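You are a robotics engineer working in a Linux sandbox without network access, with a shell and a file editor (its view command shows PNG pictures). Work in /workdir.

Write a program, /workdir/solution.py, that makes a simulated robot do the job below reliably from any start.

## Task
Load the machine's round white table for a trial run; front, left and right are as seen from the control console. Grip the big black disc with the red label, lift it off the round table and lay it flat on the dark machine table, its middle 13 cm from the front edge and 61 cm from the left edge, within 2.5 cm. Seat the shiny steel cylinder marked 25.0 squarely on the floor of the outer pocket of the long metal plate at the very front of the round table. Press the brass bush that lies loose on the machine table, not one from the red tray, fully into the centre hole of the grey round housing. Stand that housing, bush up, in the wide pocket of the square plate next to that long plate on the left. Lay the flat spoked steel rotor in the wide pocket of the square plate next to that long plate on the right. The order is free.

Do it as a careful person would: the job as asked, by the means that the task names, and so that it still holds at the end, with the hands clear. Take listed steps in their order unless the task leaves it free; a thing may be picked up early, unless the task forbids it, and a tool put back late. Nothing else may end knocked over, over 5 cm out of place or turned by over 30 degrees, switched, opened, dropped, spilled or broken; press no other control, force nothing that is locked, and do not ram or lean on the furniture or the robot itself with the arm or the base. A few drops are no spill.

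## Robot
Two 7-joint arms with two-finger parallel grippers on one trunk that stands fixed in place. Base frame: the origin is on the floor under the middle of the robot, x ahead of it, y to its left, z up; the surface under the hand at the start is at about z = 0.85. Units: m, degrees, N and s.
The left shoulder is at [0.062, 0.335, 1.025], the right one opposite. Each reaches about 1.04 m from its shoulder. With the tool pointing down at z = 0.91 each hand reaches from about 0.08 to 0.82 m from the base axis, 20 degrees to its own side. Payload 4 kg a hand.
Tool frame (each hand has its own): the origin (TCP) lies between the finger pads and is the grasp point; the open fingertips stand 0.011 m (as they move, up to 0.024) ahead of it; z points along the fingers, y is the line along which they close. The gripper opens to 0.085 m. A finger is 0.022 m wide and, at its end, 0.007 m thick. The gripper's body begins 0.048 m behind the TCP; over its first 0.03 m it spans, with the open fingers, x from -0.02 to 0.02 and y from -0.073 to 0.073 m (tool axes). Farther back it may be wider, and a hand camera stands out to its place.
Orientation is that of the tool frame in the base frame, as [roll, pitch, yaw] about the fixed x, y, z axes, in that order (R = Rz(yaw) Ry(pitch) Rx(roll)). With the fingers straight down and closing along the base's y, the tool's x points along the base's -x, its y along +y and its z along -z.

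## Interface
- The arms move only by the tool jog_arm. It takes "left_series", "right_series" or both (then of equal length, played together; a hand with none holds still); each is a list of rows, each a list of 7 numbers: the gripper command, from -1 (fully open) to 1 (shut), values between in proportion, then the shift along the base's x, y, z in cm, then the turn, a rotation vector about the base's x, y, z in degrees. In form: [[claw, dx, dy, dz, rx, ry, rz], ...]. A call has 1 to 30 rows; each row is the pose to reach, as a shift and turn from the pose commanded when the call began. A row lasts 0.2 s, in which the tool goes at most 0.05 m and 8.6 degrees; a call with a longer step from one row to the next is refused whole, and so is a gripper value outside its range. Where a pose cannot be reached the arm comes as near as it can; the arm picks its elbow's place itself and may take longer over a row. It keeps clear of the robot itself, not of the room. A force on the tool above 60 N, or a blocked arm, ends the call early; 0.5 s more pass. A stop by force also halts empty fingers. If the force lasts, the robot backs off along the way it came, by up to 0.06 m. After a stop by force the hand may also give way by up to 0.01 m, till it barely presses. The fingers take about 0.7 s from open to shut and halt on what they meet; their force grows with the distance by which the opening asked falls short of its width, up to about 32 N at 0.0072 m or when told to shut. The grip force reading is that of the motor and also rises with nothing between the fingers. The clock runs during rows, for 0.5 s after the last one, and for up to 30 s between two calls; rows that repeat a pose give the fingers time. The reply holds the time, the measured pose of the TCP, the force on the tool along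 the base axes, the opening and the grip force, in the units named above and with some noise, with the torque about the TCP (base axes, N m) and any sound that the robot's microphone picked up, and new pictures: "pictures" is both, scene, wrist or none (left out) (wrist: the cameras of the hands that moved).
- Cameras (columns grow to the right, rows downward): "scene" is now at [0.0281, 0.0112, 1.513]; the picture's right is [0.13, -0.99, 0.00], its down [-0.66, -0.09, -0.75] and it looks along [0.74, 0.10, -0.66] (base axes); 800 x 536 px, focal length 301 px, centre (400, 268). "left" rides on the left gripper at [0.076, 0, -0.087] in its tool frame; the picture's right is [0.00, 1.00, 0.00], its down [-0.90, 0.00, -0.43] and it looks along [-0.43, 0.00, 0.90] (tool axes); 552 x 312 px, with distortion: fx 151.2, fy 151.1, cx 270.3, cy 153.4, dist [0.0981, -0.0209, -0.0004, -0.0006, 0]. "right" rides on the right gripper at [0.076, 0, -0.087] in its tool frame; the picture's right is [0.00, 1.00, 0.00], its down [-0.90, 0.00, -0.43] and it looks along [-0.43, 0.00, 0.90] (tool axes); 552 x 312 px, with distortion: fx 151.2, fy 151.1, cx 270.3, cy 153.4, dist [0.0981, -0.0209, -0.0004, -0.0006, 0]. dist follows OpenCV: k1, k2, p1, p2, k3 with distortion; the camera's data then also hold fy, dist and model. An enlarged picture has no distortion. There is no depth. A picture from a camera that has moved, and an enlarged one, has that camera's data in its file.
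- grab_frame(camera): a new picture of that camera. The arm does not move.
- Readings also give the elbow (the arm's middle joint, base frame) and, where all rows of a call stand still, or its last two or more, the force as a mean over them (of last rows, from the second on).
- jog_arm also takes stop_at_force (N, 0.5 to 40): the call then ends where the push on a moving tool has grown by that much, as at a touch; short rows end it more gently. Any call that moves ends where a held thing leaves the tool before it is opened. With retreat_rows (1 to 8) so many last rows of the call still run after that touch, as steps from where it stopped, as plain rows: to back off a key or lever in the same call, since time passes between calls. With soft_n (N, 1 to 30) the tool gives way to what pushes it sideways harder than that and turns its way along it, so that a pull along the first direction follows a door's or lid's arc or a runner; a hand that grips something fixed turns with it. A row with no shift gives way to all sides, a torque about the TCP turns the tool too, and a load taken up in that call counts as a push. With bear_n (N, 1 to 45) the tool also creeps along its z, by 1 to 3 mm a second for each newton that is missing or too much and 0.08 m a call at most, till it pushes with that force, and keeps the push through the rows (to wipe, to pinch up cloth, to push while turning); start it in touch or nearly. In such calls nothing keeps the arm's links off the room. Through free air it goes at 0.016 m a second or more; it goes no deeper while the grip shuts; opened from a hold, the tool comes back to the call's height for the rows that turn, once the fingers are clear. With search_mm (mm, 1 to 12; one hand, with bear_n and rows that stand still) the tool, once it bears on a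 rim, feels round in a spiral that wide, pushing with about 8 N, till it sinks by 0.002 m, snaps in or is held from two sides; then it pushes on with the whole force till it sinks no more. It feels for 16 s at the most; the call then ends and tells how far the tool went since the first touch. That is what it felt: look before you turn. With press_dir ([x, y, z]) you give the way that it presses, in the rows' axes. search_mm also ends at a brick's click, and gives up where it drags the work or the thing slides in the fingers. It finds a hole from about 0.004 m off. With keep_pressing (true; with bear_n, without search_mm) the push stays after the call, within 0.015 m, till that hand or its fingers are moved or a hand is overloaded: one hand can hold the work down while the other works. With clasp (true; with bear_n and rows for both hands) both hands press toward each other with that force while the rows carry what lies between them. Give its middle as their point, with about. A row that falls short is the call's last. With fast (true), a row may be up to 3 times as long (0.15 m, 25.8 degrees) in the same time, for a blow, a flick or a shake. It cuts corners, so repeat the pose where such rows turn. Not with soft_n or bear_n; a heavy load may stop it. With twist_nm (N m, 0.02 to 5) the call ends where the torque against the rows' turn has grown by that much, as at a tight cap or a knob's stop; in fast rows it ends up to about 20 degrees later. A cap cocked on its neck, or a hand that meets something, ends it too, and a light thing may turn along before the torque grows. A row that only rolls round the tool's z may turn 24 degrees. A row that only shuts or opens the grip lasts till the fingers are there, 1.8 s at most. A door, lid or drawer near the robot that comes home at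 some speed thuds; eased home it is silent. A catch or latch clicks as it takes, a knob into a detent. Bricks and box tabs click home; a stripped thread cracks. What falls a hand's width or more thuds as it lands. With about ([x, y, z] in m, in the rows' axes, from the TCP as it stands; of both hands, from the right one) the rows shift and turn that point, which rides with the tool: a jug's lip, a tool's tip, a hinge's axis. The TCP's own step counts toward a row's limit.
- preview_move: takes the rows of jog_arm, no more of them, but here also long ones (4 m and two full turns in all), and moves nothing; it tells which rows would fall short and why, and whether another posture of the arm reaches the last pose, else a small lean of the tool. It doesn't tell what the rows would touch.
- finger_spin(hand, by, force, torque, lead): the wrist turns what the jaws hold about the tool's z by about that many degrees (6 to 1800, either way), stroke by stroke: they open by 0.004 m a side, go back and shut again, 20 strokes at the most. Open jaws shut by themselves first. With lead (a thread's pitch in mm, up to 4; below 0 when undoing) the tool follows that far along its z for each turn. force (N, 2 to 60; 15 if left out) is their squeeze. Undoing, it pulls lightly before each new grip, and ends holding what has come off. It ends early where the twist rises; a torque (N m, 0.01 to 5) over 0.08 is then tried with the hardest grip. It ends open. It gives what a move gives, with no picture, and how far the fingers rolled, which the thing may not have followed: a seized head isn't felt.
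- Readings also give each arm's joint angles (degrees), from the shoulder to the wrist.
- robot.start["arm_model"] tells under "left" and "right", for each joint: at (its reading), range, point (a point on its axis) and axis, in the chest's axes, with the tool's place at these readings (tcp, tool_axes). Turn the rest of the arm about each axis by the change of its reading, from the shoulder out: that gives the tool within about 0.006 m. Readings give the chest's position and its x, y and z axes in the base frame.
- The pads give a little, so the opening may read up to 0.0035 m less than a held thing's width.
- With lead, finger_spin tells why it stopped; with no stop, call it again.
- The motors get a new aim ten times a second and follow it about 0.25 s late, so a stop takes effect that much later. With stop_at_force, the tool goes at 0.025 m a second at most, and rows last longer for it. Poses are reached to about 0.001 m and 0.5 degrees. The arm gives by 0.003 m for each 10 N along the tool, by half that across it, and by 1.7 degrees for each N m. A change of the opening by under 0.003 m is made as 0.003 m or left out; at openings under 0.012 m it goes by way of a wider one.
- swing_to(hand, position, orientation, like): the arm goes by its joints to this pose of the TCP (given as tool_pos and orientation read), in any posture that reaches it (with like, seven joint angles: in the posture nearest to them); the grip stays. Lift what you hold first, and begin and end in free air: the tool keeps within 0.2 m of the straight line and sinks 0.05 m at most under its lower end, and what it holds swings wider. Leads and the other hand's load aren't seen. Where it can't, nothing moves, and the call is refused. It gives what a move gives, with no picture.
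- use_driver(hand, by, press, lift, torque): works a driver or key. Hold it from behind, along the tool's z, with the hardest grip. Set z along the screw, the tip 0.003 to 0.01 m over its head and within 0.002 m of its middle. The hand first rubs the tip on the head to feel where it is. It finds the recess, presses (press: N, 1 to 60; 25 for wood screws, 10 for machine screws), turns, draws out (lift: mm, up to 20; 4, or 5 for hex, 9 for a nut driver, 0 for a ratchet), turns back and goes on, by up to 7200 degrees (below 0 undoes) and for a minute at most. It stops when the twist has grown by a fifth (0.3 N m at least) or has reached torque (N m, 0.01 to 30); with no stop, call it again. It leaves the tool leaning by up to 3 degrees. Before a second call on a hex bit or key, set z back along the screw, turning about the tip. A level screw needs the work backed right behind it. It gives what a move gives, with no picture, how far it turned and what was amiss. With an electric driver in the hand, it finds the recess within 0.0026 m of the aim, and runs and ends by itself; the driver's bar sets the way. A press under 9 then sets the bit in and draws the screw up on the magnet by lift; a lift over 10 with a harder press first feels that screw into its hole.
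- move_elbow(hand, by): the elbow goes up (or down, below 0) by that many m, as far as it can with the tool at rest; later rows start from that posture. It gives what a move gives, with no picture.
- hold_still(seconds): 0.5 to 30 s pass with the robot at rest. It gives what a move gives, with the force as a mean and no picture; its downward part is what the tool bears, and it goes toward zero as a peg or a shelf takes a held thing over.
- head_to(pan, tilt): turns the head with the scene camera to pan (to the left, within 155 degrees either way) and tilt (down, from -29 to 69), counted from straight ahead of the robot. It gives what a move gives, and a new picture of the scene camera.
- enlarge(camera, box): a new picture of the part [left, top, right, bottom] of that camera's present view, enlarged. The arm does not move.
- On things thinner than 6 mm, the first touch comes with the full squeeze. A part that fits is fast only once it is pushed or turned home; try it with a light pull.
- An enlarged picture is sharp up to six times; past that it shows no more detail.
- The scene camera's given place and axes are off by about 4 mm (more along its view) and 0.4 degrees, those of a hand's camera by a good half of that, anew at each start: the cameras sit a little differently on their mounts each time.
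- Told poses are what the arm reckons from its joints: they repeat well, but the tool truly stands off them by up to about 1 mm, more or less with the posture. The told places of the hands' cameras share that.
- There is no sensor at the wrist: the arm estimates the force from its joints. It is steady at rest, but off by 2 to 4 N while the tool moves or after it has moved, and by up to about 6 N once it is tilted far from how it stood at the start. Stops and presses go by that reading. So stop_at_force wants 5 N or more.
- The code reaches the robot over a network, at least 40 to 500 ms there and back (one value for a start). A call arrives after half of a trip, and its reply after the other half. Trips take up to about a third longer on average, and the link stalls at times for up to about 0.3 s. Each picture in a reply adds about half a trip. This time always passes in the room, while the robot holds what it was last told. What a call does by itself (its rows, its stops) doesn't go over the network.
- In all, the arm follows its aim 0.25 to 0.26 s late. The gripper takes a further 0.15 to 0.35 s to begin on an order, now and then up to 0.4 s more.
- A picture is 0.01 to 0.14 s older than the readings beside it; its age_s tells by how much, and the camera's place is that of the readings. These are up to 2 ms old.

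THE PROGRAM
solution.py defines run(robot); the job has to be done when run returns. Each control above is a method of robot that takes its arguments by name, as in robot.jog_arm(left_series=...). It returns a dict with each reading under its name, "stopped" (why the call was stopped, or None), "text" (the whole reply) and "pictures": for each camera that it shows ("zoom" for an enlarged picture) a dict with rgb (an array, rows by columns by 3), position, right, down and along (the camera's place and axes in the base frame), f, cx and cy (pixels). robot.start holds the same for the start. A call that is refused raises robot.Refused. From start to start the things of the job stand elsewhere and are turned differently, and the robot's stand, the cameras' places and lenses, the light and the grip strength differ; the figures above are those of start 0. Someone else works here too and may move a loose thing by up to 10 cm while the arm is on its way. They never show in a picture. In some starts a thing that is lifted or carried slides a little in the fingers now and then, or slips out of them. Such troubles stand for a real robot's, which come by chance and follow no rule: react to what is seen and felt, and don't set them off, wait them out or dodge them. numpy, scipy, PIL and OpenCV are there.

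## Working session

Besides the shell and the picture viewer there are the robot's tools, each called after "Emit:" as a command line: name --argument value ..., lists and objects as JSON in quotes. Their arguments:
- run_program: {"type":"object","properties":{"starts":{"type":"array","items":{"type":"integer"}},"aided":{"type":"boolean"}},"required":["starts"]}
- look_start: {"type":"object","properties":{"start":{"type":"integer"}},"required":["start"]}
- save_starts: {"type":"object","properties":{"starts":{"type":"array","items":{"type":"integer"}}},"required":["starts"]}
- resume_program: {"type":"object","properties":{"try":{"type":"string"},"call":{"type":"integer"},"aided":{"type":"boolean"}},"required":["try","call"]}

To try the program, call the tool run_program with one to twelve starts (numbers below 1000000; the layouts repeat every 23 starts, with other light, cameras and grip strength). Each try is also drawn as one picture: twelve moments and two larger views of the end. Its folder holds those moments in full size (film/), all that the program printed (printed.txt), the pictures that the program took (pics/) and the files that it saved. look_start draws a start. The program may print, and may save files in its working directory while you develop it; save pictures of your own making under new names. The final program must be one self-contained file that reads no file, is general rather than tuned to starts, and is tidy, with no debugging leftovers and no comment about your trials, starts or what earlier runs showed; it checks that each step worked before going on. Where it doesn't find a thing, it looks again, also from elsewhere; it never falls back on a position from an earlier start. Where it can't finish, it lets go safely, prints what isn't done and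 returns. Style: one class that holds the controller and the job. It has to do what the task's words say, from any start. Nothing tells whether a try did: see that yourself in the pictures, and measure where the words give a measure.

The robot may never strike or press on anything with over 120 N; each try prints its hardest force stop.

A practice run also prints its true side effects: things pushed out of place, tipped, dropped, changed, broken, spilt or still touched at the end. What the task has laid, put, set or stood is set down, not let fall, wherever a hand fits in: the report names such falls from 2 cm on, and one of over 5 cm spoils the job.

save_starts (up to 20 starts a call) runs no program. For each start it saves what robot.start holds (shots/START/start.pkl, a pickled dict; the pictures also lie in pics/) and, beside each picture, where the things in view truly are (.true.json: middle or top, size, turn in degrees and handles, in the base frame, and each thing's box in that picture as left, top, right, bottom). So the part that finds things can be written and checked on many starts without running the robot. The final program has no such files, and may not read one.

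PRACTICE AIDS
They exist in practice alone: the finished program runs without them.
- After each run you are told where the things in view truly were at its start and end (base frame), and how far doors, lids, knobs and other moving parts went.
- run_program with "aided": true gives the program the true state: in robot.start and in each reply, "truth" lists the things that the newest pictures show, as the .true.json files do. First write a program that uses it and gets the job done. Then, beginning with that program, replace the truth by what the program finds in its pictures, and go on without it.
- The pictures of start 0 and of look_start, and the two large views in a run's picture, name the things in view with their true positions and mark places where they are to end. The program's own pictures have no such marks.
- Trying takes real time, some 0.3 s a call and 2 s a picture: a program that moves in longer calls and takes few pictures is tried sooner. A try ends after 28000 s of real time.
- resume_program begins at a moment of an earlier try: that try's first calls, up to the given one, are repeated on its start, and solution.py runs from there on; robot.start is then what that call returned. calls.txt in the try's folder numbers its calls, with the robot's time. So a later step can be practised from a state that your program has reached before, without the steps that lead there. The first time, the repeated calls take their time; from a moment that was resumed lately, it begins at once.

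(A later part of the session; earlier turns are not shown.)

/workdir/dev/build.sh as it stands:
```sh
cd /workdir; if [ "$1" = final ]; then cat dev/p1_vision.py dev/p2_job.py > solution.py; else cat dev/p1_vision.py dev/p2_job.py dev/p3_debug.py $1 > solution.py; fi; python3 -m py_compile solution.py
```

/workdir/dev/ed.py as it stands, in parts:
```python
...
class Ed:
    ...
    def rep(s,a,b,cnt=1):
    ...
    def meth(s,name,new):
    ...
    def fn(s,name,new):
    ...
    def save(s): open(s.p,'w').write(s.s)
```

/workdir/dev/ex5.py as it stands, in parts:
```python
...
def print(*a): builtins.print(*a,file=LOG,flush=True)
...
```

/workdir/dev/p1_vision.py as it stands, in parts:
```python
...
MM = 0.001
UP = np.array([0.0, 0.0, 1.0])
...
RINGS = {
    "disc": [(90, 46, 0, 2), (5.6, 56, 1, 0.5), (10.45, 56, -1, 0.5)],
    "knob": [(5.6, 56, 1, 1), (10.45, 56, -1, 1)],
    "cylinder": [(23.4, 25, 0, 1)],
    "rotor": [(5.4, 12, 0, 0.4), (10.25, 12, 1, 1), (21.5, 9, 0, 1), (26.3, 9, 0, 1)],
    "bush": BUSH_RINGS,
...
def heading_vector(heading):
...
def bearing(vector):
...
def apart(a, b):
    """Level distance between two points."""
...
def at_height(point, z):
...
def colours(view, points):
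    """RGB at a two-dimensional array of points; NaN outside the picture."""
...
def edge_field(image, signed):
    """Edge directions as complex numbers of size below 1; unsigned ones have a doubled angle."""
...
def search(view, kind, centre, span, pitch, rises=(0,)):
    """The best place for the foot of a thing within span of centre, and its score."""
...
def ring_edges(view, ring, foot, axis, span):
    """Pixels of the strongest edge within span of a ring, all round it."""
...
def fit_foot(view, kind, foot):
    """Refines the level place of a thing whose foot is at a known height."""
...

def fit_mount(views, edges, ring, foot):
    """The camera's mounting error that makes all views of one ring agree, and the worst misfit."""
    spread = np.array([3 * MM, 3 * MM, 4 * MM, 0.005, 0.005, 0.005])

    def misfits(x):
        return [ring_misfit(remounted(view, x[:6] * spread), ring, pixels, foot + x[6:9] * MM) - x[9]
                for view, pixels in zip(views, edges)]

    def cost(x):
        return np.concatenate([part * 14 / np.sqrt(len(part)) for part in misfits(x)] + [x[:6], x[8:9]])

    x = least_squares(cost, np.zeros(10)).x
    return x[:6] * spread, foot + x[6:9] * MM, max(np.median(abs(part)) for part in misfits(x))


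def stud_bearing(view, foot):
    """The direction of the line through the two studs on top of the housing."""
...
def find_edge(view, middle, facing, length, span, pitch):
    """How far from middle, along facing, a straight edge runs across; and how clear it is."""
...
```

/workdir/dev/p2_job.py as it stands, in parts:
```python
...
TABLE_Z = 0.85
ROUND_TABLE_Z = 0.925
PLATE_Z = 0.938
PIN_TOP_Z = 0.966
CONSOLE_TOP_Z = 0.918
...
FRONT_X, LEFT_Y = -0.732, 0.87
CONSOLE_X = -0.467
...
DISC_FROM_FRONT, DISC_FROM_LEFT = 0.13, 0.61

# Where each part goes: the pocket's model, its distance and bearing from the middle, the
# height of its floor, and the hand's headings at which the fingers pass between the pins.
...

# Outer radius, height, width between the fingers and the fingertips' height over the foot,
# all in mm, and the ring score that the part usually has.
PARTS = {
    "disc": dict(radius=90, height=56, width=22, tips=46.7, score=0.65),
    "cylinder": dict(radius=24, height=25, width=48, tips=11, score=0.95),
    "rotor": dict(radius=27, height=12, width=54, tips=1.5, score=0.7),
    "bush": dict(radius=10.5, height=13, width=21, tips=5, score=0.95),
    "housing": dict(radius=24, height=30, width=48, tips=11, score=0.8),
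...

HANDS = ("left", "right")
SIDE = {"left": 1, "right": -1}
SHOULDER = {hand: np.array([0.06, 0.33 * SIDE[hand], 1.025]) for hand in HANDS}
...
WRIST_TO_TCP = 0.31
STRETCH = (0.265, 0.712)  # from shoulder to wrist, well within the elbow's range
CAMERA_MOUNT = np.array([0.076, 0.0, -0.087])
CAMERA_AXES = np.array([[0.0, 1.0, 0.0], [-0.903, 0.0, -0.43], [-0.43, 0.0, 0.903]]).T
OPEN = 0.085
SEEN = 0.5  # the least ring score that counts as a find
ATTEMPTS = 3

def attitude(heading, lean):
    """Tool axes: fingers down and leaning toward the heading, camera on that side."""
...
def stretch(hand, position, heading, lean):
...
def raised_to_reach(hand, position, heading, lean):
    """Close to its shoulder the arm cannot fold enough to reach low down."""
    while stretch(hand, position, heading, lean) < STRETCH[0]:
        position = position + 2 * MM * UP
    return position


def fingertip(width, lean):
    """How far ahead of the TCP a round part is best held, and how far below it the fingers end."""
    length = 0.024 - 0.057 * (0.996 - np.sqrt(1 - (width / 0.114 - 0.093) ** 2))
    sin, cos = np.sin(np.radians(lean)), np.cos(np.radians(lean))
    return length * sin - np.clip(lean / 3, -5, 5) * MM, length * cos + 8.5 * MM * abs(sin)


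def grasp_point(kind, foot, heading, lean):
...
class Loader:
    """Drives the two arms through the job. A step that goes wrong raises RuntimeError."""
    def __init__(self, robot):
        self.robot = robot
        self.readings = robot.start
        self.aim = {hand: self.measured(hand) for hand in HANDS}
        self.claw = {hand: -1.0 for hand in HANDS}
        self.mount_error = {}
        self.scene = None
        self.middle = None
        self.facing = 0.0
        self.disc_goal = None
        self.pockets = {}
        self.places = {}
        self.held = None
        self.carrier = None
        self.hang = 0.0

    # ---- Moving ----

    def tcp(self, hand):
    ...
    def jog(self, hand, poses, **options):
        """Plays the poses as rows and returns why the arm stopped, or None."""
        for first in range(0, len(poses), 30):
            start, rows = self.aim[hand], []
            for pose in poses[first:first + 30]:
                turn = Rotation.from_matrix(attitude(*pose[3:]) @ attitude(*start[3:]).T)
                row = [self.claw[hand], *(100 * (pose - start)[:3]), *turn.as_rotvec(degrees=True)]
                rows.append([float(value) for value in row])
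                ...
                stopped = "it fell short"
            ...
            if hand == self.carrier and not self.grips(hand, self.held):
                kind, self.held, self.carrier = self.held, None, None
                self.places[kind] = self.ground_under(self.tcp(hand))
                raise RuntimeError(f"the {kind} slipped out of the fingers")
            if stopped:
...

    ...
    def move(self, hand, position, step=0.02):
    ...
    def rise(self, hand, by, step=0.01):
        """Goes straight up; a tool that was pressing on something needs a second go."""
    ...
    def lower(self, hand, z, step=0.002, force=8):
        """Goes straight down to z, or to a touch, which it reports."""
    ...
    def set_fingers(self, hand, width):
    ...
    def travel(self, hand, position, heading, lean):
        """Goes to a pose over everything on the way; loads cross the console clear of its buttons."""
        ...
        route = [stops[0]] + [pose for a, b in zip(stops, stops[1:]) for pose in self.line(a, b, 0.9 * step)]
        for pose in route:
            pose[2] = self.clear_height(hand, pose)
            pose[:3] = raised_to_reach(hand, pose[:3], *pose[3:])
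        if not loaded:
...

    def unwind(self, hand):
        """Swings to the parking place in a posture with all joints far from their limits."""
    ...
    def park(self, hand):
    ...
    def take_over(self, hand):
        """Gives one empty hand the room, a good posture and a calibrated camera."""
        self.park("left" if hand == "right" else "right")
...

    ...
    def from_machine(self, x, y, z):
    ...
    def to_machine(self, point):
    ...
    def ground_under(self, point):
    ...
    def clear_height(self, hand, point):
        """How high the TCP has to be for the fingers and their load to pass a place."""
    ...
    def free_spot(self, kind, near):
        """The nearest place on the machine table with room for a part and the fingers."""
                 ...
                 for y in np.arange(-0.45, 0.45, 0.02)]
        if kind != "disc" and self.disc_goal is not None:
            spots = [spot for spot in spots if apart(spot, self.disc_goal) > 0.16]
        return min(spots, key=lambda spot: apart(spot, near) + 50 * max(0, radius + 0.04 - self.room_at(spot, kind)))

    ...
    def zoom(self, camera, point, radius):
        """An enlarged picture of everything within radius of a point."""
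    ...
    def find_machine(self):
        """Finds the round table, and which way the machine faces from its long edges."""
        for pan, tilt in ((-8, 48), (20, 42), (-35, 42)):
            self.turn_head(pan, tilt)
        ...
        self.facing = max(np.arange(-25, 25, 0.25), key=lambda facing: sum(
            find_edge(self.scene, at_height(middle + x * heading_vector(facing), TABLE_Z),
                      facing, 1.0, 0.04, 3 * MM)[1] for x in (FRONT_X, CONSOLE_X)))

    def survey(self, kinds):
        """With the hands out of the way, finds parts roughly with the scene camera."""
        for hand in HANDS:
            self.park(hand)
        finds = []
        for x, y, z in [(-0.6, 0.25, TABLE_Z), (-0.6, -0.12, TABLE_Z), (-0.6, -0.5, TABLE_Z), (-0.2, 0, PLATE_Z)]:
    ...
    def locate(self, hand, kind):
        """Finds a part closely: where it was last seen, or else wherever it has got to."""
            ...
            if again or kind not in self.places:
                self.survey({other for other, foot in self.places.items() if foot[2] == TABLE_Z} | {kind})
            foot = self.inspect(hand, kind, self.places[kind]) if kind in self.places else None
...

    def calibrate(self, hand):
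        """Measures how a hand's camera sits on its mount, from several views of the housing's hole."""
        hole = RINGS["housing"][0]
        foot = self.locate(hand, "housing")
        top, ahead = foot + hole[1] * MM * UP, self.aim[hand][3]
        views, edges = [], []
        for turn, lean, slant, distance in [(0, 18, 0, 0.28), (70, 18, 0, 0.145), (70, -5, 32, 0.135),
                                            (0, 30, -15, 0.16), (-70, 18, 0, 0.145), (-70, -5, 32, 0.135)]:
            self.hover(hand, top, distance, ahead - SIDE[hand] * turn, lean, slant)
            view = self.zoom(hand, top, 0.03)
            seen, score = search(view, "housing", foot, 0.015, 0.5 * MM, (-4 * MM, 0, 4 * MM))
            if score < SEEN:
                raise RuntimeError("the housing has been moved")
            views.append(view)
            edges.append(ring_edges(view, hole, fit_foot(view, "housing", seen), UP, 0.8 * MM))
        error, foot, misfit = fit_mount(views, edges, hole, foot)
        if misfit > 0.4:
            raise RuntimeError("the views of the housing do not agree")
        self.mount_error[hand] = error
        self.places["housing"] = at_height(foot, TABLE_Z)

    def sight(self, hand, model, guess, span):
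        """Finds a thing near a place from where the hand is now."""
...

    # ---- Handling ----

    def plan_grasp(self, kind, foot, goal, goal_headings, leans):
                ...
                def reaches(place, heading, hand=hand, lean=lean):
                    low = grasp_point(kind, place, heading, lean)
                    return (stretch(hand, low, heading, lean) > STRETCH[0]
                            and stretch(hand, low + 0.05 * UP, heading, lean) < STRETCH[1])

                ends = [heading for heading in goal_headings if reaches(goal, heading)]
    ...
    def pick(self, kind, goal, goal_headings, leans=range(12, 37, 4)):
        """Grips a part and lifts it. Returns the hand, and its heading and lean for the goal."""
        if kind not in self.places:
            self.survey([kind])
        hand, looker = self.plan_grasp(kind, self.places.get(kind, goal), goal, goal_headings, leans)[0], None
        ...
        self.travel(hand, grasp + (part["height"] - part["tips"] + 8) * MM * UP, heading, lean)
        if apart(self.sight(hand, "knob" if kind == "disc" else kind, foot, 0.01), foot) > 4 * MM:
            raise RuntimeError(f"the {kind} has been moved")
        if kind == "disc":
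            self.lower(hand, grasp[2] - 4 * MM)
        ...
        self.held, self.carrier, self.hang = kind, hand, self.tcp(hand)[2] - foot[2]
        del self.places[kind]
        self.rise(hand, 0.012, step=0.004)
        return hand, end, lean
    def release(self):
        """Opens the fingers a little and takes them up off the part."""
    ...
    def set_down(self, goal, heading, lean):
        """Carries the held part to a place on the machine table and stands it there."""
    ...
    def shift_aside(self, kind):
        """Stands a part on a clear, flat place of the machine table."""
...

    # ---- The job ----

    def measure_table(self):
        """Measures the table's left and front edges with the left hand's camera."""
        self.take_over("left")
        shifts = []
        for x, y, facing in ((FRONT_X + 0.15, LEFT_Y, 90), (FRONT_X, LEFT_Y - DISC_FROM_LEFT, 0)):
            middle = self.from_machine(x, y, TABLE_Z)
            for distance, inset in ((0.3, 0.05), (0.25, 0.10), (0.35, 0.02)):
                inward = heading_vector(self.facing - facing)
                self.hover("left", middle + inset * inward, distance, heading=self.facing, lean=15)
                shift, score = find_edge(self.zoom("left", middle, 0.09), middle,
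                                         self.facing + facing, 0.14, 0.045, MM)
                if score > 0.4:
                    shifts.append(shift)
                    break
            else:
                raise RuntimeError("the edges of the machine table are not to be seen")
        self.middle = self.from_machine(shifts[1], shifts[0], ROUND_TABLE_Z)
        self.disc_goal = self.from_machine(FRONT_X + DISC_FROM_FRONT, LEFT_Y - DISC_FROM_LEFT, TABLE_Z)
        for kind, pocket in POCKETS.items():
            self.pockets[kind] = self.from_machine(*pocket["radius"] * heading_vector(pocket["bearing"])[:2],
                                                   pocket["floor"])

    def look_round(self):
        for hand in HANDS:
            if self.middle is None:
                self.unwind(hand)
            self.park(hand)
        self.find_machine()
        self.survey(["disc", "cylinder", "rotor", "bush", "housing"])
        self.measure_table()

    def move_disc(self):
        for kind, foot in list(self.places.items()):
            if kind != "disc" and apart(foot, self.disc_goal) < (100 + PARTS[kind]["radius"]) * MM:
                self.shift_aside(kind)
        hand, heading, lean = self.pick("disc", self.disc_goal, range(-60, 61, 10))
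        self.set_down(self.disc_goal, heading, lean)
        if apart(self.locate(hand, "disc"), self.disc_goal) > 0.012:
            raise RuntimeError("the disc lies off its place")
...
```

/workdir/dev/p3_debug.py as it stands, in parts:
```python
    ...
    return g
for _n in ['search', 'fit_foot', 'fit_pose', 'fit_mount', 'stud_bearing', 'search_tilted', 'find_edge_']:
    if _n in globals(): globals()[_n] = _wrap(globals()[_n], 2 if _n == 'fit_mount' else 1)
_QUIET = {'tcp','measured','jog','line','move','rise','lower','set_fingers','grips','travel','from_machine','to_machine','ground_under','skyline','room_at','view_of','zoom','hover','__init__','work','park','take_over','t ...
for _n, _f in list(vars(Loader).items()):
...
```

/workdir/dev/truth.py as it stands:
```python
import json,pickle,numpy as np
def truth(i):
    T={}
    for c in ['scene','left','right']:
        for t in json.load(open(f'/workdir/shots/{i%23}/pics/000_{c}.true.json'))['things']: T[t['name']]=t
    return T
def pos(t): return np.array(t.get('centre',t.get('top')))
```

```bash
cd /workdir && python3 - <<'E'
import sys; sys.path.insert(0,'dev')
from ed import Ed
v=Ed('p1_vision.py')
v.fn('find_edge','''
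def edge_scores(view, middle, facing, length, span, pitch):
    """Shifts from middle along facing, and how clearly a straight edge runs across at each."""
    shifts = np.arange(-span, span, pitch)
    along = np.linspace(-length / 2, length / 2, int(length / pitch))
    strip = colours(view, middle + shifts[:, None, None] * heading_vector(facing)
                    + along[None, :, None] * heading_vector(facing + 90))
    return shifts, edge_field(cv2.GaussianBlur(strip, (9, 1), 0), False).real.mean(1)


def first_edge(view, middle, facing):
    """The shift from middle to the first clear edge met when going along facing, or None."""
    shifts, scores = edge_scores(view, middle, facing, 0.14, 0.045, MM)
    edges, count = ndimage.label(scores > max(0.4, 0.6 * scores.max()))
    return shifts[np.argmax(scores * (edges == 1))] if count else None
''')
v.rep('''def fit_mount(''','''def measure(view, kind, guess, span):
    """The exact place of a thing near guess, taken to be at the height of guess, and its score."""
    foot, score = search(view, kind, guess, span, 0.5 * MM, np.arange(-6, 4, 3) * MM)
    foot = fit_foot(view, kind, foot)
    ray = foot + RINGS[kind][0][1] * MM * UP - view["position"]
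    return foot + ray * (guess[2] - foot[2]) / ray[2], score


def fit_mount(''')
v.save()

e=Ed('p2_job.py')
e.fn('stretch','''
def wrist_from_shoulder(hand, position, heading, lean):
    return position - WRIST_TO_TCP * attitude(heading, lean)[:, 2] - SHOULDER[hand]


def in_reach(hand, position, heading, lean):
    """Whether the elbow stays within its range and the forearm clear of the head."""
    wrist = wrist_from_shoulder(hand, position, heading, lean)
    return STRETCH[0] <= np.linalg.norm(wrist) <= STRETCH[1] and (wrist[0] > 0.09 or SIDE[hand] * wrist[1] > -0.18)
''')
e.rep("while stretch(hand, position, heading, lean) < STRETCH[0]:","while np.linalg.norm(wrist_from_shoulder(hand, position, heading, lean)) < STRETCH[0]:")
e.rep('''                    return (stretch(hand, low, heading, lean) > STRETCH[0]
                            and stretch(hand, low + 0.05 * UP, heading, lean) < STRETCH[1])
''','''                    return all(in_reach(hand, low + lift * UP, heading, lean) for lift in (0, 0.05))
''')
e.rep('''                kind, self.held, self.carrier = self.held, None, None
                self.places[kind] = self.ground_under(self.tcp(hand))
''','''                kind = self.held
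                self.release()
''')
e.meth('settle','')
e.rep('''        for pose in route:
            pose[2] = self.clear_height(hand, pose)
''','''        berth = min(0.28, *(apart(stop, SHOULDER[hand]) for stop in stops))
        for pose in route:
            pose[:2] += (pose[:2] - SHOULDER[hand][:2]) * max(0, berth / apart(pose, SHOULDER[hand]) - 1)
            pose[2] = self.clear_height(hand, pose)
''')
e.meth('hover','''
    def hover(self, hand, point, distance=0.16, turn=0, lean=18, slant=0):
        """Puts the hand's camera over a point; with slant, it looks back at it by that angle."""
        wish = np.array([np.clip(bearing(point - SHOULDER[hand]), -65, 65) + turn, lean])
        changes = [(heading, lean) for heading in range(-60, 61, 10) for lean in range(-18, 28, 3)]
        for change in sorted(changes, key=lambda change: abs(change[0]) + 3 * abs(change[1])):
            heading, lean = wish + change
            camera = point + distance * (UP + np.tan(np.radians(slant)) * heading_vector(heading))
            position = raised_to_reach(hand, camera - attitude(heading, lean) @ CAMERA_MOUNT, heading, lean)
            position[2] = max(position[2], self.clear_height(hand, position))
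            if in_reach(hand, position, heading, lean):
                return self.travel(hand, position, heading, lean)
        raise RuntimeError(f"the {hand} hand cannot look that far")
''')
e.rep('''            find_edge(self.scene, at_height(middle + x * heading_vector(facing), TABLE_Z),
                      facing, 1.0, 0.04, 3 * MM)[1] for''','''            edge_scores(self.scene, at_height(middle + x * heading_vector(facing), TABLE_Z),
                        facing, 1.0, 0.04, 3 * MM)[1].max() for''')
e.meth('inspect','''
    def sight(self, hand, kind, guess, span, least=0.35):
        """Finds a thing near a place from where the hand is now; None if it is not there."""
        model = "knob" if kind == "disc" else kind
        radius = max(ring[0] for ring in RINGS[model]) * MM
        view = self.zoom(hand, guess + RINGS[model][0][1] * MM * UP, radius + span)
        foot, score = measure(view, model, guess, span)
        return foot if score > least else None

    def inspect(self, hand, kind, guess):
        """Looks straight down on a place and returns where the part's foot is, or None."""
        self.set_fingers(hand, OPEN)
        for _ in range(3):
            self.hover(hand, guess + RINGS[kind][0][1] * MM * UP)
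            foot = self.sight(hand, kind, guess, 0.03, SEEN)
            if foot is None or apart(foot, guess) < 0.015:
                return foot
            guess = foot
        return None
''')
i=e.s.rindex('    def sight('); j=e.s.index('    # ---- Handling')
e.s=e.s[:i]+e.s[j:]
e.rep("self.survey({other for other, foot in self.places.items() if foot[2] == TABLE_Z} | {kind})","self.survey(kind)")
e.rep('''    def survey(self, kinds):
        """With the hands out of the way, finds parts roughly with the scene camera."""
''','''    def survey(self, *wanted):
        """Finds the wanted parts, and again those on the machine table, roughly with the scene camera."""
        kinds = {kind for kind, foot in self.places.items() if foot[2] < TABLE_Z + 0.01} | set(wanted)
''')
e.rep("self.survey([kind])","self.survey(kind)")
e.rep('self.survey(["disc", "cylinder", "rotor", "bush", "housing"])','self.survey("disc", "cylinder", "rotor", "bush", "housing")')
e.meth('calibrate','''
    def calibrate(self, hand):
        """Measures how a hand's camera sits on its mount, from several views of the housing's hole."""
        hole = RINGS["housing"][0]
        foot = self.locate(hand, "housing")
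        top = foot + hole[1] * MM * UP
        views, edges = [], []
        for turn, lean, slant, distance in [(0, 18, 0, 0.28), (70, 18, 0, 0.145), (70, -5, 32, 0.135),
                                            (0, 30, -15, 0.16), (-70, 18, 0, 0.145), (-70, -5, 32, 0.135)]:
            self.hover(hand, top, distance, -SIDE[hand] * turn, lean, slant)
            view = self.zoom(hand, top, 0.03)
            seen, score = search(view, "housing", foot, 0.015, 0.5 * MM, (-4 * MM, 0, 4 * MM))
            if score < SEEN:
                raise RuntimeError("the housing is no longer in its place")
            views.append(view)
            edges.append(ring_edges(view, hole, fit_foot(view, "housing", seen), UP, 0.8 * MM))
        error, foot, misfit = fit_mount(views, edges, hole, foot)
        if misfit > 0.4:
            raise RuntimeError("the views of the housing do not agree")
        self.mount_error[hand] = error
        self.places["housing"] = at_height(foot, TABLE_Z)
''')
e.rep('''        if apart(self.sight(hand, "knob" if kind == "disc" else kind, foot, 0.01), foot) > 4 * MM:
            raise RuntimeError(f"the {kind} has been moved")
''','''        seen = self.sight(hand, kind, foot, 0.01)
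        if seen is None or apart(seen, foot) > 4 * MM:
            raise RuntimeError(f"the {kind} is no longer in its place")
''')
e.rep('''        del self.places[kind]
        self.rise(hand, 0.012''','''        self.origin = (self.places.pop(kind), heading, lean)
        self.rise(hand, 0.012''')
e.rep("        self.hang = 0.0\n","        self.hang = 0.0\n        self.origin = None\n")
e.meth('recover','''
    def move_over(self, point):
        """Looks where the held part sits in the fingers and shifts it straight above a point."""
        hand, kind = self.carrier, self.held
        guess = self.tcp(hand) - at_height(grasp_point(kind, np.zeros(3), *self.aim[hand][3:]), self.hang)
        foot = self.sight(hand, kind, guess, 0.01, 0.25)
        self.move(hand, at_height(self.tcp(hand) + point - (guess if foot is None else foot), self.aim[hand][2]))

    def bear(self, hand, force, seconds, **options):
        self.jog(hand, [self.aim[hand]] * round(5 * seconds), bear_n=force, press_dir=[0, 0, -1], **options)

    def insert(self, mouth):
        """Lowers the held part into a close-fitting hole."""
        hand = self.carrier

        def depth():
            return mouth[2] + self.hang - self.tcp(hand)[2]

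        for _ in range(3):
            self.move_over(mouth)
            if not self.lower(hand, mouth[2] + self.hang + 0.008, step=0.004):
                self.lower(hand, mouth[2] + self.hang - 0.014, step=0.001)
            if depth() > -MM:
                break
            # The part has slid down in the fingers, which also misleads the camera.
            self.hang -= depth()
            self.rise(hand, 0.010)
        if depth() < 3 * MM:
            self.bear(hand, 9, 1.2)
        if depth() < 3 * MM:
            self.bear(hand, 12, 0.8, search_mm=3)
        if depth() < 3 * MM:
            raise RuntimeError(f"the {self.held} does not go in")

    def feel(self, hand, point, force):
        """Presses down on a point with the shut fingertips and returns its height."""
        heading, lean = self.aim[hand][3:]
        tips = attitude(heading, lean) @ [-8.5 * MM * np.sign(round(lean / 4)), 0, FINGER_LENGTH]
        self.move(hand, point - tips + 0.008 * UP, step=0.008)
        self.lower(hand, point[2] - tips[2] - 0.012, step=0.0015, force=force)
        return self.tcp(hand)[2] + tips[2]

    def recover(self):
        """After a mishap: puts back what is held and takes the hands up."""
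        if self.held:
            self.rise(self.carrier, 0.015)
            place, heading, lean = self.origin
            if self.held != "disc" and place[2] > TABLE_Z + 0.01:
                place = self.free_spot(self.held, place)
            self.set_down(place, heading, lean)
        for hand in HANDS:
            if self.tcp(hand)[2] < self.clear_height(hand, self.tcp(hand)) - 5 * MM:
                self.set_fingers(hand, self.readings[hand + "_width"] + 0.008)
                self.rise(hand, 0.035)
''')
e.rep("length = 0.024 -","length = FINGER_LENGTH -")
e.rep("OPEN = 0.085\n","OPEN = 0.085\nFINGER_LENGTH = 0.024\n")
i=e.s.index('    # ---- The job')
e.s=e.s[:i]+'''    # ---- The job ----

    def table_edge(self, x, y, outward):
        """How far beyond a place on the machine the table's edge runs, by the left hand's camera."""
        middle = self.from_machine(x, y, TABLE_Z)
        for distance, inset in ((0.3, 0.06), (0.25, 0.10), (0.35, 0.03)):
            self.hover("left", middle - inset * heading_vector(self.facing + outward), distance, lean=12)
            shift = first_edge(self.zoom("left", middle, 0.09), middle, self.facing + outward)
            if shift is not None:
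                return shift
        raise RuntimeError("the edge of the machine table is not to be seen")

    def look_round(self):
        self.survey("disc", "cylinder", "rotor", "bush", "housing")
        self.take_over("left")
        left = self.table_edge(FRONT_X + 0.15, LEFT_Y, 90)
        front = self.table_edge(FRONT_X, LEFT_Y - DISC_FROM_LEFT - 0.05, 180)
        self.middle = self.from_machine(-front, left, ROUND_TABLE_Z)
        self.goals["disc"] = self.from_machine(FRONT_X + DISC_FROM_FRONT, LEFT_Y - DISC_FROM_LEFT, TABLE_Z)
        for kind, pocket in POCKETS.items():
            self.goals[kind] = self.from_machine(*pocket["floor"])
        self.take_over("right")

    def at_goal(self, kind):
        """Whether a part, if it was last seen near its goal, proves to lie on it."""
        if kind not in self.places or apart(self.places[kind], self.goals[kind]) > 0.03:
            return False
        hand = min(HANDS, key=lambda hand: apart(self.tcp(hand), self.goals[kind]))
        self.take_over(hand)
        foot = self.inspect(hand, kind, at_height(self.places[kind], self.goals[kind][2]))
        if foot is None:
            return False
        self.places[kind] = foot
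        if apart(foot, self.goals[kind]) > (POCKETS[kind]["play"] if kind in POCKETS else 0.012):
            return False
        return kind != "cylinder" or self.square_cylinder(hand)

    def square_cylinder(self, hand):
        """Presses on the cylinder all round its top; tells whether it then sits level and low."""
        top = self.goals["cylinder"] + PARTS["cylinder"]["height"] * MM * UP
        self.set_fingers(hand, 0)
        self.move(hand, top + 0.045 * UP)
        for force in (12, 20, 25):
            heights = []
            for turn in (0, 90, 180, 270):
                heights.append(self.feel(hand, top + 0.013 * heading_vector(self.aim[hand][3] + turn), force))
                self.rise(hand, 0.008)
            seated = np.ptp(heights) < 0.7 * MM and np.mean(heights) < top[2] + 2 * MM
            if seated:
                break
        self.rise(hand, 0.03)
        return seated

    def move_disc(self):
        goal = self.goals["disc"]
        if self.at_goal("disc"):
            return
        self.survey("disc")
        for kind, foot in list(self.places.items()):
            if kind != "disc" and apart(foot, goal) < (105 + PARTS[kind]["radius"]) * MM:
                self.shift_aside(kind)
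        _, heading, lean = self.pick("disc", goal, range(-60, 61, 10))
        self.set_down(goal, heading, lean)
        if not self.at_goal("disc"):
            raise RuntimeError("the disc lies off its place")

    def load_pocket(self, kind):
        pocket, floor = POCKETS[kind], self.goals[kind]
        if self.at_goal(kind):
            return
        # A part that is not on the flat of the machine table may lean, and would be gripped askew.
        if kind in self.places and self.to_machine(self.places[kind])[0] + PARTS[kind]["radius"] * MM > CONSOLE_X:
            self.shift_aside(kind)
        hand, heading, lean = self.pick(kind, floor, np.add(pocket["headings"], self.facing))
        short = grasp_point(kind, floor - 0.055 * heading_vector(heading), heading, lean)
        self.travel(hand, at_height(short, self.clear_height(hand, short)), heading, lean)
        floor = self.sight(hand, pocket["model"], floor, 0.025)
        if floor is None:
            raise RuntimeError(f"the pocket for the {kind} is not to be seen")
        self.goals[kind] = floor
        if kind == "cylinder":
            self.insert(at_height(floor, PLATE_Z))
        else:
            # The fingers do not fit into the pocket, so they end just above the plate at the lowest.
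            self.move_over(floor)
            lowest = PLATE_Z + 0.5 * MM + fingertip(PARTS[kind]["width"] * MM, lean)[1]
            if not self.lower(hand, lowest + 0.012, step=0.004):
                self.lower(hand, lowest, step=0.0015)
        self.release()
        if not self.at_goal(kind):
            raise RuntimeError(f"the {kind} is not seated in its pocket")

    def insert_bush(self):
        self.take_over("right")
        housing = self.locate("right", "housing")
        studs = stud_bearing(self.zoom("right", housing + 0.03 * UP, 0.04), housing)
        headings = [heading for heading in studs + np.arange(-360, 361, 15)
                    if abs(heading) <= 100 and abs((heading - studs + 90) % 180 - 90) < 20]
        hand, heading, lean = self.pick("bush", housing, headings, leans=(0, 8))
        self.travel(hand, at_height(housing, self.clear_height(hand, housing)), heading, lean)
        housing = self.sight(hand, "housing", housing, 0.01)
        if housing is None:
            raise RuntimeError("the housing is no longer in its place")
        self.insert(housing + HOUSING_TOP * UP)
        self.release()
        foot = self.inspect(hand, "bushed housing", housing)
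        if foot is None:
            raise RuntimeError("the bush is not in the housing")
        del self.places["bush"], self.places["housing"]
        self.places["bushed housing"] = foot

    def press_bush(self):
        hand = "right"
        self.take_over(hand)
        top = self.locate(hand, "bushed housing") + BUSH_HOME * UP
        self.set_fingers(hand, 0)
        self.travel(hand, top + (FINGER_LENGTH + 0.015) * UP, self.aim[hand][3], 0)
        if abs(self.feel(hand, top, 8) - top[2] - 3 * MM) > 5 * MM:
            raise RuntimeError("the fingertips did not meet the bush")
        self.bear(hand, 38, 3)
        home = "snap" in self.readings["text"] or self.tcp(hand)[2] - FINGER_LENGTH < top[2] + 0.4 * MM
        self.rise(hand, 0.035)
        if not home:
            raise RuntimeError("the bush did not go home")

    def attempt(self, name, step):
        for _ in range(ATTEMPTS):
            try:
                if self.middle is not None:
                    self.recover()
                step()
                return True
            except (RuntimeError, self.robot.Refused) as trouble:
                print(f"Trying to {name}: {trouble}")
        return False

    def work(self):
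        ok = self.attempt("find the machine", self.find_machine)
        ok = ok and self.attempt("look round", self.look_round)
        disc = ok and self.attempt("lay the disc on the machine table", self.move_disc)
        disc and self.attempt("seat the cylinder", lambda: self.load_pocket("cylinder"))
        disc and self.attempt("lay the rotor in its pocket", lambda: self.load_pocket("rotor"))
        ok = ok and self.attempt("put the bush into the housing", self.insert_bush)
        ok = ok and self.attempt("press the bush home", self.press_bush)
        ok and disc and self.attempt("stand the housing in its pocket", lambda: self.load_pocket("bushed housing"))
        self.attempt("park", lambda: [self.park(hand) for hand in HANDS])


def run(robot):
    Loader(robot).work()
'''
e.rep('''        for pan, tilt in ((-8, 48)''','''        for hand in HANDS:
            self.unwind(hand)
        for pan, tilt in ((-8, 48)''')
e.rep("        self.disc_goal = None\n        self.pockets = {}\n","        self.goals = {}\n")
e.rep('''        if kind != "disc" and self.disc_goal is not None:
            spots = [spot for spot in spots if apart(spot, self.disc_goal) > 0.16]
''','''        spots = [spot for spot in spots if apart(spot, self.goals["disc"]) > 0.16]
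''')
i=e.s.index('# Where each part goes'); j=e.s.index('# Outer radius')
e.s=e.s[:i]+'''# Where each part goes: the pocket's model, the middle of its floor, how far off that the part
# may be seen when it is in, and the hand's headings at which the fingers pass between the pins.
POCKETS = {
    "cylinder": dict(model="outer pocket", floor=(-0.268, 0.0, 0.930), play=0.003, headings=(52, -22)),
    "bushed housing": dict(model="wide pocket", floor=(-0.24, 0.1385, 0.929), play=0.010, headings=(-30, 60)),
    "rotor": dict(model="wide pocket", floor=(-0.24, -0.1385, 0.929), play=0.007, headings=(30, -60)),
}

'''+e.s[j:]
e.rep("PLATE_Z = 0.938\n","PLATE_Z = 0.9387\n")
e.rep("\nHANDS = (","HOUSING_TOP = 0.0225\nBUSH_HOME = 0.029  # the top of the bush over the housing's foot, when it is fully in\n\nHANDS = (")
e.save()
d=Ed('p3_debug.py')
d.rep("'search_tilted', 'find_edge_'","'first_edge'")
d.rep("'wound_up',","'wound_up','bear',")
d.save()
E
sed -i 's/^ATTEMPTS = 3/ATTEMPTS = 4/' dev/p2_job.py; sh dev/build.sh; python3 -m pyflakes solution.py 2>&1 | head
```

```text
python3.13: No module named pyflakes
```

Emit:
run_program --starts '[1,4,6,19]' --aided true

```text
start 1: the program ran to its end; ended at 459 s after 201 calls; force stops 0; side effects: none; picture: runs/012_start1/film.png
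truly, at the start (base frame, m): disc middle [0.68, -0.135, 0.967], turned -90.0 degrees; machine table front top [0.298, -0.14, 0.85], turned -90.0 degrees; setting master middle [0.198, -0.056, 0.862], turned 171.0 degrees; first housing nest top [0.632, -0.1, 0.93], turned 180.0 degrees; tall housing middle [0.213, -0.144, 0.865], turned -41.0 degrees; sixth wide nest top [0.66, 0.038, 0.929], turned 150.0 degrees; rotor middle [0.356, -0.471, 0.856], turned 37.0 degrees; first wide nest top [0.66, -0.239, 0.929], turned -150.0 degrees; index button middle [0.506, -0.3, 0.911], slid to -0.0 (shut 0.0, open 0.005); ram button middle [0.506, -0.355, 0.911], slid to -0.0 (shut 0.0, open 0.005); brass bush middle [0.35, -0.24, 0.856], turned -90.0 degrees; gauge button middle [0.506, -0.41, 0.911], slid to -0.0 (shut 0.0, open 0.005); cycle button middle [0.506, -0.465, 0.911], slid to -0.0 (shut 0.0, open 0.005); reset button middle [0.506, -0.52, 0.911], slid to -0.0 (shut 0.0, open 0.005); housing middle [0.766, 0.132, 0.943], turned -52.0 degrees; emergency stop middle [0.506, -0.585, 0.932], slid to 0.0 (shut 0.0, open 0.008)
truly, at the end (base frame, m): disc middle [0.299, 0.161, 0.878], turned -90.0 degrees; machine table front top [0.298, -0.14, 0.85], turned -90.0 degrees; setting master middle [0.632, -0.1, 0.942], turned 173.0 degrees; first housing nest top [0.632, -0.1, 0.93], turned 180.0 degrees; tall housing middle [0.66, 0.039, 0.944], turned -52.0 degrees; sixth wide nest top [0.66, 0.038, 0.929], turned 150.0 degrees; rotor middle [0.659, -0.24, 0.935], turned 65.0 degrees; first wide nest top [0.66, -0.239, 0.929], turned -150.0 degrees; emergency stop middle [0.506, -0.585, 0.932], slid to 0.0 (shut 0.0, open 0.008); lamp switch middle [0.506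, -0.66, 0.916], turned to 90.0 degrees (shut 0.0, open 90.0); reset button middle [0.506, -0.52, 0.911], slid to -0.0 (shut 0.0, open 0.005); housing middle [0.485, 0.584, 0.867], turned -6.0 degrees; housing middle [0.485, 0.645, 0.867], turned -43.0 degrees; cycle button middle [0.506, -0.465, 0.911], slid to -0.0 (shut 0.0, open 0.005); brass bush middle [0.468, 0.499, 0.86], turned -90.0 degrees; housing middle [0.485, 0.706, 0.867], turned -80.0 degrees
truly, parts that move: index button slides from 0 (shut) to 5 (open) mm: -0 at the start, -0 to -0 on the way, -0 at the end; ram button slides from 0 (shut) to 5 (open) mm: -0 at the start, -0 to -0 on the way, -0 at the end; gauge button slides from 0 (shut) to 5 (open) mm: -0 at the start, -0 to -0 on the way, -0 at the end; cycle button slides from 0 (shut) to 5 (open) mm: -0 at the start, -0 to -0 on the way, -0 at the end; reset button slides from 0 (shut) to 5 (open) mm: -0 at the start, -0 to -0 on the way, -0 at the end; emergency stop slides from 0 (shut) to 8 (open) mm: 0 at the start, 0 to 0 on the way, 0 at the end; lamp switch turns from 0 (shut) to 90 (open) degrees: 90 at the start, 90 to 90 on the way, 90 at the end; near box flap turns from 0 (shut) to 175 (open) degrees: 158.1 at the start, 158.1 to 158.1 on the way, 158.1 at the end
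Trying to look round: the housing is no longer in its place

start 4: the program ran to its end; ended at 469 s after 198 calls; force stops 0; side effects: none; picture: runs/012_start4/film.png
truly, at the start (base frame, m): disc middle [0.68, -0.135, 0.967], turned -90.0 degrees; machine table front top [0.298, -0.14, 0.85], turned -90.0 degrees; setting master middle [0.395, -0.356, 0.862], turned 166.0 degrees; first housing nest top [0.632, -0.1, 0.93], turned 180.0 degrees; tall housing middle [0.371, -0.13, 0.865], turned 46.0 degrees; sixth wide nest top [0.66, 0.039, 0.929], turned 150.0 degrees; rotor middle [0.403, -0.531, 0.856], turned -141.0 degrees; first wide nest top [0.66, -0.238, 0.929], turned -150.0 degrees; ram button middle [0.506, -0.355, 0.911], slid to -0.0 (shut 0.0, open 0.005); gauge button middle [0.506, -0.41, 0.911], slid to -0.0 (shut 0.0, open 0.005); index button middle [0.506, -0.3, 0.911], slid to -0.0 (shut 0.0, open 0.005); cycle button middle [0.506, -0.465, 0.911], slid to -0.0 (shut 0.0, open 0.005); reset button middle [0.506, -0.52, 0.911], slid to -0.0 (shut 0.0, open 0.005); emergency stop middle [0.506, -0.585, 0.932], slid to 0.0 (shut 0.0, open 0.008); brass bush middle [0.35, -0.24, 0.856], turned -90.0 degrees; lamp switch middle [0.506, -0.66, 0.916], turned to 90.0 degrees (shut 0.0, open 90.0)
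truly, at the end (base frame, m): disc middle [0.298, 0.163, 0.878], turned -90.0 degrees; machine table front top [0.298, -0.14, 0.85], turned -90.0 degrees; setting master middle [0.632, -0.1, 0.942], turned 165.0 degrees; first housing nest top [0.632, -0.1, 0.93], turned 180.0 degrees; tall housing middle [0.66, 0.038, 0.944], turned 105.0 degrees; sixth wide nest top [0.66, 0.039, 0.929], turned 150.0 degrees; rotor middle [0.658, -0.239, 0.935], turned -116.0 degrees; first wide nest top [0.66, -0.238, 0.929], turned -150.0 degrees; emergency stop middle [0.506, -0.585, 0.932], slid to 0.0 (shut 0.0, open 0.008); lamp switch middle [0.506, -0.66, 0.916], turned to 90.0 degrees (shut 0.0, open 90.0); reset button middle [0.506, -0.52, 0.911], slid to -0.0 (shut 0.0, open 0.005); housing middle [0.485, 0.584, 0.867], turned -6.0 degrees; housing middle [0.485, 0.645, 0.867], turned -43.0 degrees; cycle button middle [0.506, -0.465, 0.911], slid to -0.0 (shut 0.0, open 0.005); brass bush middle [0.468, 0.499, 0.86], turned -90.0 degrees; housing middle [0.485, 0.706, 0.867], turned -80.0 degrees
truly, parts that move: ram button slides from 0 (shut) to 5 (open) mm: -0 at the start, -0 to -0 on the way, -0 at the end; gauge button slides from 0 (shut) to 5 (open) mm: -0 at the start, -0 to -0 on the way, -0 at the end; index button slides from 0 (shut) to 5 (open) mm: -0 at the start, -0 to -0 on the way, -0 at the end; cycle button slides from 0 (shut) to 5 (open) mm: -0 at the start, -0 to -0 on the way, -0 at the end; reset button slides from 0 (shut) to 5 (open) mm: -0 at the start, -0 to -0 on the way, -0 at the end; emergency stop slides from 0 (shut) to 8 (open) mm: 0 at the start, 0 to 0 on the way, 0 at the end; lamp switch turns from 0 (shut) to 90 (open) degrees: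 90 at the start, 90 to 90 on the way, 90 at the end; near box flap turns from 0 (shut) to 175 (open) degrees: 158.1 at the start, 158.1 to 158.1 on the way, 158.1 at the end
Trying to lay the disc on the machine table: the disc slipped out of the fingers
Trying to lay the rotor in its pocket: the rotor is no longer in its place

start 6: the program ran to its end; ended at 436 s after 202 calls; force stops 0; side effects: none; picture: runs/012_start6/film.png
truly, at the start (base frame, m): disc middle [0.73, -0.085, 0.967], turned -90.0 degrees; machine table front top [0.348, -0.09, 0.85], turned -90.0 degrees; setting master middle [0.257, -0.2, 0.862], turned -101.0 degrees; first housing nest top [0.682, -0.05, 0.93], turned 180.0 degrees; tall housing middle [0.432, -0.047, 0.865], turned -114.0 degrees; sixth wide nest top [0.71, 0.088, 0.929], turned 150.0 degrees; rotor middle [0.455, -0.438, 0.856], turned 152.0 degrees; first wide nest top [0.71, -0.189, 0.929], turned -150.0 degrees; index button middle [0.556, -0.25, 0.911], slid to -0.0 (shut 0.0, open 0.005); ram button middle [0.556, -0.305, 0.911], slid to -0.0 (shut 0.0, open 0.005); brass bush middle [0.4, -0.19, 0.856], turned -90.0 degrees; gauge button middle [0.556, -0.36, 0.911], slid to -0.0 (shut 0.0, open 0.005); cycle button middle [0.556, -0.415, 0.911], slid to -0.0 (shut 0.0, open 0.005); reset button middle [0.556, -0.47, 0.911], slid to -0.0 (shut 0.0, open 0.005); emergency stop middle [0.556, -0.535, 0.932], slid to 0.0 (shut 0.0, open 0.008)
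truly, at the end (base frame, m): disc middle [0.35, 0.209, 0.878], turned -89.0 degrees; machine table front top [0.348, -0.09, 0.85], turned -90.0 degrees; setting master middle [0.682, -0.05, 0.942], turned -91.0 degrees; first housing nest top [0.682, -0.05, 0.93], turned 180.0 degrees; tall housing middle [0.709, 0.089, 0.944], turned -124.0 degrees; sixth wide nest top [0.71, 0.088, 0.929], turned 150.0 degrees; rotor middle [0.71, -0.189, 0.935], turned 176.0 degrees; first wide nest top [0.71, -0.189, 0.929], turned -150.0 degrees; emergency stop middle [0.556, -0.535, 0.932], slid to 0.0 (shut 0.0, open 0.008); lamp switch middle [0.556, -0.61, 0.916], turned to 90.0 degrees (shut 0.0, open 90.0); brass bush middle [0.518, 0.549, 0.86], turned -90.0 degrees; housing middle [0.535, 0.634, 0.867], turned -6.0 degrees; brass bush middle [0.518, 0.515, 0.86], turned -90.0 degrees; reset button middle [0.556, -0.47, 0.911], slid to -0.0 (shut 0.0, open 0.005); housing middle [0.535, 0.695, 0.867], turned -43.0 degrees; brass bush middle [0.518, 0.481, 0.86], turned -90.0 degrees
truly, parts that move: index button slides from 0 (shut) to 5 (open) mm: -0 at the start, -0 to -0 on the way, -0 at the end; ram button slides from 0 (shut) to 5 (open) mm: -0 at the start, -0 to -0 on the way, -0 at the end; gauge button slides from 0 (shut) to 5 (open) mm: -0 at the start, -0 to -0 on the way, -0 at the end; cycle button slides from 0 (shut) to 5 (open) mm: -0 at the start, -0 to -0 on the way, -0 at the end; reset button slides from 0 (shut) to 5 (open) mm: -0 at the start, -0 to -0 on the way, -0 at the end; emergency stop slides from 0 (shut) to 8 (open) mm: 0 at the start, 0 to 0 on the way, 0 at the end; lamp switch turns from 0 (shut) to 90 (open) degrees: 90 at the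 start, 90 to 90 on the way, 90 at the end; near box flap turns from 0 (shut) to 175 (open) degrees: 158.1 at the start, 158.1 to 158.1 on the way, 158.1 at the end
Trying to lay the disc on the machine table: the disc slipped out of the fingers

start 19: the program ran to its end; ended at 406 s after 188 calls; force stops 0; side effects: none; picture: runs/012_start19/film.png
truly, at the start (base frame, m): disc middle [0.73, -0.035, 0.967], turned -90.0 degrees; machine table front top [0.348, -0.04, 0.85], turned -90.0 degrees; setting master middle [0.477, 0.22, 0.865], turned 6.0 degrees; first housing nest top [0.682, 0.0, 0.93], turned 180.0 degrees; tall housing middle [0.382, -0.037, 0.865], turned 104.0 degrees; sixth wide nest top [0.71, 0.138, 0.929], turned 150.0 degrees; rotor middle [0.357, -0.437, 0.856], turned -101.0 degrees; first wide nest top [0.71, -0.139, 0.929], turned -150.0 degrees; brass bush middle [0.4, -0.14, 0.856], turned -90.0 degrees; index button middle [0.556, -0.2, 0.911], slid to -0.0 (shut 0.0, open 0.005); ram button middle [0.556, -0.255, 0.911], slid to -0.0 (shut 0.0, open 0.005); gauge button middle [0.556, -0.31, 0.911], slid to -0.0 (shut 0.0, open 0.005); cycle button middle [0.556, -0.365, 0.911], slid to -0.0 (shut 0.0, open 0.005); housing middle [0.816, 0.232, 0.943], turned -52.0 degrees
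truly, at the end (base frame, m): disc middle [0.351, 0.261, 0.878], turned -91.0 degrees; machine table front top [0.348, -0.04, 0.85], turned -90.0 degrees; setting master middle [0.682, 0.0, 0.942], turned 59.0 degrees; first housing nest top [0.682, 0.0, 0.93], turned 180.0 degrees; tall housing middle [0.711, 0.139, 0.944], turned 92.0 degrees; sixth wide nest top [0.71, 0.138, 0.929], turned 150.0 degrees; rotor middle [0.71, -0.139, 0.935], turned -71.0 degrees; first wide nest top [0.71, -0.139, 0.929], turned -150.0 degrees; lamp switch middle [0.556, -0.56, 0.916], turned to 90.0 degrees (shut 0.0, open 90.0); emergency stop middle [0.556, -0.485, 0.932], slid to 0.0 (shut 0.0, open 0.008); brass bush middle [0.518, 0.599, 0.86], turned -90.0 degrees; brass bush middle [0.518, 0.565, 0.86], turned -90.0 degrees; brass bush middle [0.518, 0.531, 0.86], turned -90.0 degrees; housing middle [0.535, 0.684, 0.867], turned -6.0 degrees; brass bush middle [0.558, 0.599, 0.86], turned -90.0 degrees; brass bush middle [0.558, 0.565, 0.86], turned -90.0 degrees
truly, parts that move: index button slides from 0 (shut) to 5 (open) mm: -0 at the start, -0 to -0 on the way, -0 at the end; ram button slides from 0 (shut) to 5 (open) mm: -0 at the start, -0 to -0 on the way, -0 at the end; gauge button slides from 0 (shut) to 5 (open) mm: -0 at the start, -0 to -0 on the way, -0 at the end; cycle button slides from 0 (shut) to 5 (open) mm: -0 at the start, -0 to -0 on the way, -0 at the end; lamp switch turns from 0 (shut) to 90 (open) degrees: 90 at the start, 90 to 90 on the way, 90 at the end; emergency stop slides from 0 (shut) to 8 (open) mm: 0 at the start, 0 to 0 on the way, 0 at the end; reset button slides from 0 (shut) to 5 (open) mm: -0 at the start, -0 to -0 on the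 way, -0 at the end; near box flap turns from 0 (shut) to 175 (open) degrees: 158.1 at the start, 158.1 to 158.1 on the way, 158.1 at the end
```

```bash
cd /workdir && python3 dev/sm.py 12; python3 dev/held.py '012*'; python3 dev/srch.py '012*'; for s in 4 6; do grep -B12 -m1 'slipped' runs/012_start$s/log.txt | grep "jog\|TRUE" | sed 's/^ *//; s/ J ([^)]*)//' | cut -c1-130 | head -7; done;  grep -h "= feel" runs/012*/log.txt | awk '{printf "%s ",$NF}'; echo;  grep -B4 -m1 '!! ' runs/012_start1/log.txt | cut -c1-150
```

```text
12 s1 disc 1,1 z850 | mast 0,0 z930 | hous 0,1 z929 | roto -1,-2 z929 | bush 0,1 z945 | t 458.8 snap srch 1 troubles 1
12 s19 disc 3,1 z850 | mast 0,0 z930 | hous 1,1 z929 | roto 0,-1 z929 | bush 1,1 z945 | t 405.9 snap srch 2 troubles 0
12 s4 disc -0,3 z850 | mast 0,0 z930 | hous 0,-1 z929 | roto -2,-1 z929 | bush 0,-1 z945 | t 469.2 snap srch 2 troubles 2
12 s6 disc 2,-1 z850 | mast 0,0 z930 | hous -1,0 z929 | roto 0,-1 z929 | bush -1,0 z945 | t 436.2 snap srch 2 troubles 1
012_start1 rotor | #129 0,-1,22,0 w53 | #132 -0,-1,27,0 w52 foot974
012_start4 disc | #55 1,-1,71,0 w23 | #58 -0,2,105,0 w7 foot850
012_start4 rotor | #125 0,-0,23,0 w53 | #127 -1,-0,28,1 w52 foot967 | #128 -0,0,32,3 w52 foot970
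012_start6 disc | #54 1,-1,70,0 w22 | #56 29,-24,112,0 w0 foot938
start1 bush #161 2s d=[0.0,-0.1,-0.7] z898.8 t1 z87  | bush #162 17s d=[-0.2,-2.6,-2.7] z896.1 t1 z867  | press #176 4s d=[-0.2,0.1,-1.5] z902.8 t0 z866 heard: snap
start19 cyl #85 2s d=[-0.2,0.0,-0.2] z969.7 t5 z936  | cyl #86 9s d=[-1.1,-2.4,-5.6] z964.1 t5 z931 it sank and bears agai | bush #149 2s d=[0.1,0.2,-0.3] z899.0 t1 z87  | bush #150 17s d=[-1.8,1.0,-3.2] z895.8 t0 z867  | press #163 4s d=[0.3,-0.2,-1.6] z902.6 t0 z866 heard: snap
start4 cyl #79 2s d=[0.0,0.0,0.0] z972.3 t0 z939  | cyl #80 4s d=[0.4,0.2,-9.7] z962.6 t0 z93 it sank and bears agai | bush #158 2s d=[0.0,0.3,-0.4] z899.1 t1 z87  | bush #159 17s d=[-3.1,0.8,-2.9] z896.2 t1 z867  | press #172 4s d=[0.3,0.3,-1.4] z902.9 t0 z866 heard: snap
start6 cyl #100 2s d=[0.1,0.0,0.0] z972.0 t0 z939  | cyl #101 9s d=[0.7,-0.5,-9.4] z962.6 t0 z93 it sank and bears agai | bush #162 2s d=[0.0,0.1,-0.4] z898.6   | bush #163 17s d=[-2.3,-1.1,-3.1] z895.5 t1 z867  | press #176 4s d=[0.1,0.2,-1.6] z902.5 t0 z866 heard: snap
#55 jog_a r 132.6 [679.1 -134.4 1009.9] (-180,-12.5,-0.1) F (0.7,-0.6,3.6) w 22.8  
#56 jog_a r 134.5 [678.4 -132.9 1019.1] (-180,-12.3,0) F (-0.7,0.3,-8.2) w 22.8  
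TRUE disc [0.679, -0.134, 0.976] 0 [0.948, 1.004]
#57 jog_a r 141.5 [327.7 115.1 1001.9] (179.9,-12.3,-0.1) F (-0.6,-0.9,-6.3) w 22.8  
TRUE disc [0.329, 0.114, 0.959] 0 [0.931, 0.987]
#58 jog_a r 144.0 [298.1 160.7 954.9] (-180,-12.4,-0.1) F (-0.3,0.2,0) w 7.2  stopped in row 8 (right hand): the held thing left t
TRUE disc [0.298, 0.163, 0.878] 0 [0.85, 0.906]
#52 jog_a r 106.9 [729.3 -84.4 1008.3] (-179.9,-16,19.8) F (1.2,-0.7,4.4) w 36.5 {'stop_at_force': 8} 
#53 jog_a r 108.2 [729.3 -84.2 1008.2] (-179.9,-16,19.8) F (1.4,-0.3,3.9) w 36.5  
#54 jog_a r 110.0 [729.2 -84.3 1009.4] (-180,-16.1,19.8) F (1,-0.3,5.5) w 22.4  
#55 jog_a r 111.7 [730.1 -84.7 1020.2] (-179.9,-15.9,19.8) F (-0.5,-0.2,-3.7) w 22.4  
TRUE disc [0.73, -0.085, 0.978] 0 [0.949, 1.006]
#56 jog_a r 114.0 [638.0 -46.1 1050.4] (-180,-16.1,19.8) F (0.7,-1,1.3) w 0.0  stopped in row 8 (right hand): the held thing left 
TRUE disc [0.673, -0.059, 0.967] 0 [0.938, 0.996]
0.9555 0.9559 0.9558 0.9557 0.8803 0.9552 0.9552 0.9551 0.9553 0.8802 0.9559 0.9558 0.9557 0.9557 0.8803 0.9551 0.9551 0.955 0.9549 0.8801 
    #16 jog_a l 38.1 [197.6 -79.9 925.7] (179.9,-30,-74.9) F (0.9,-0.5,2.1) w 85.2 J (30,17,-47,129,51,14,-45)  
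       TRUE tall housing [0.247, -0.196, 0.865] 0 [0.85, 0.88]
    #17 enlarge left
    = search housing [214.1 -143.4 850.0] 0.015 -> ([229.1 -129.9 854.0],0.09361)
    !! calibrate RuntimeError('the housing is no longer in its place')
```

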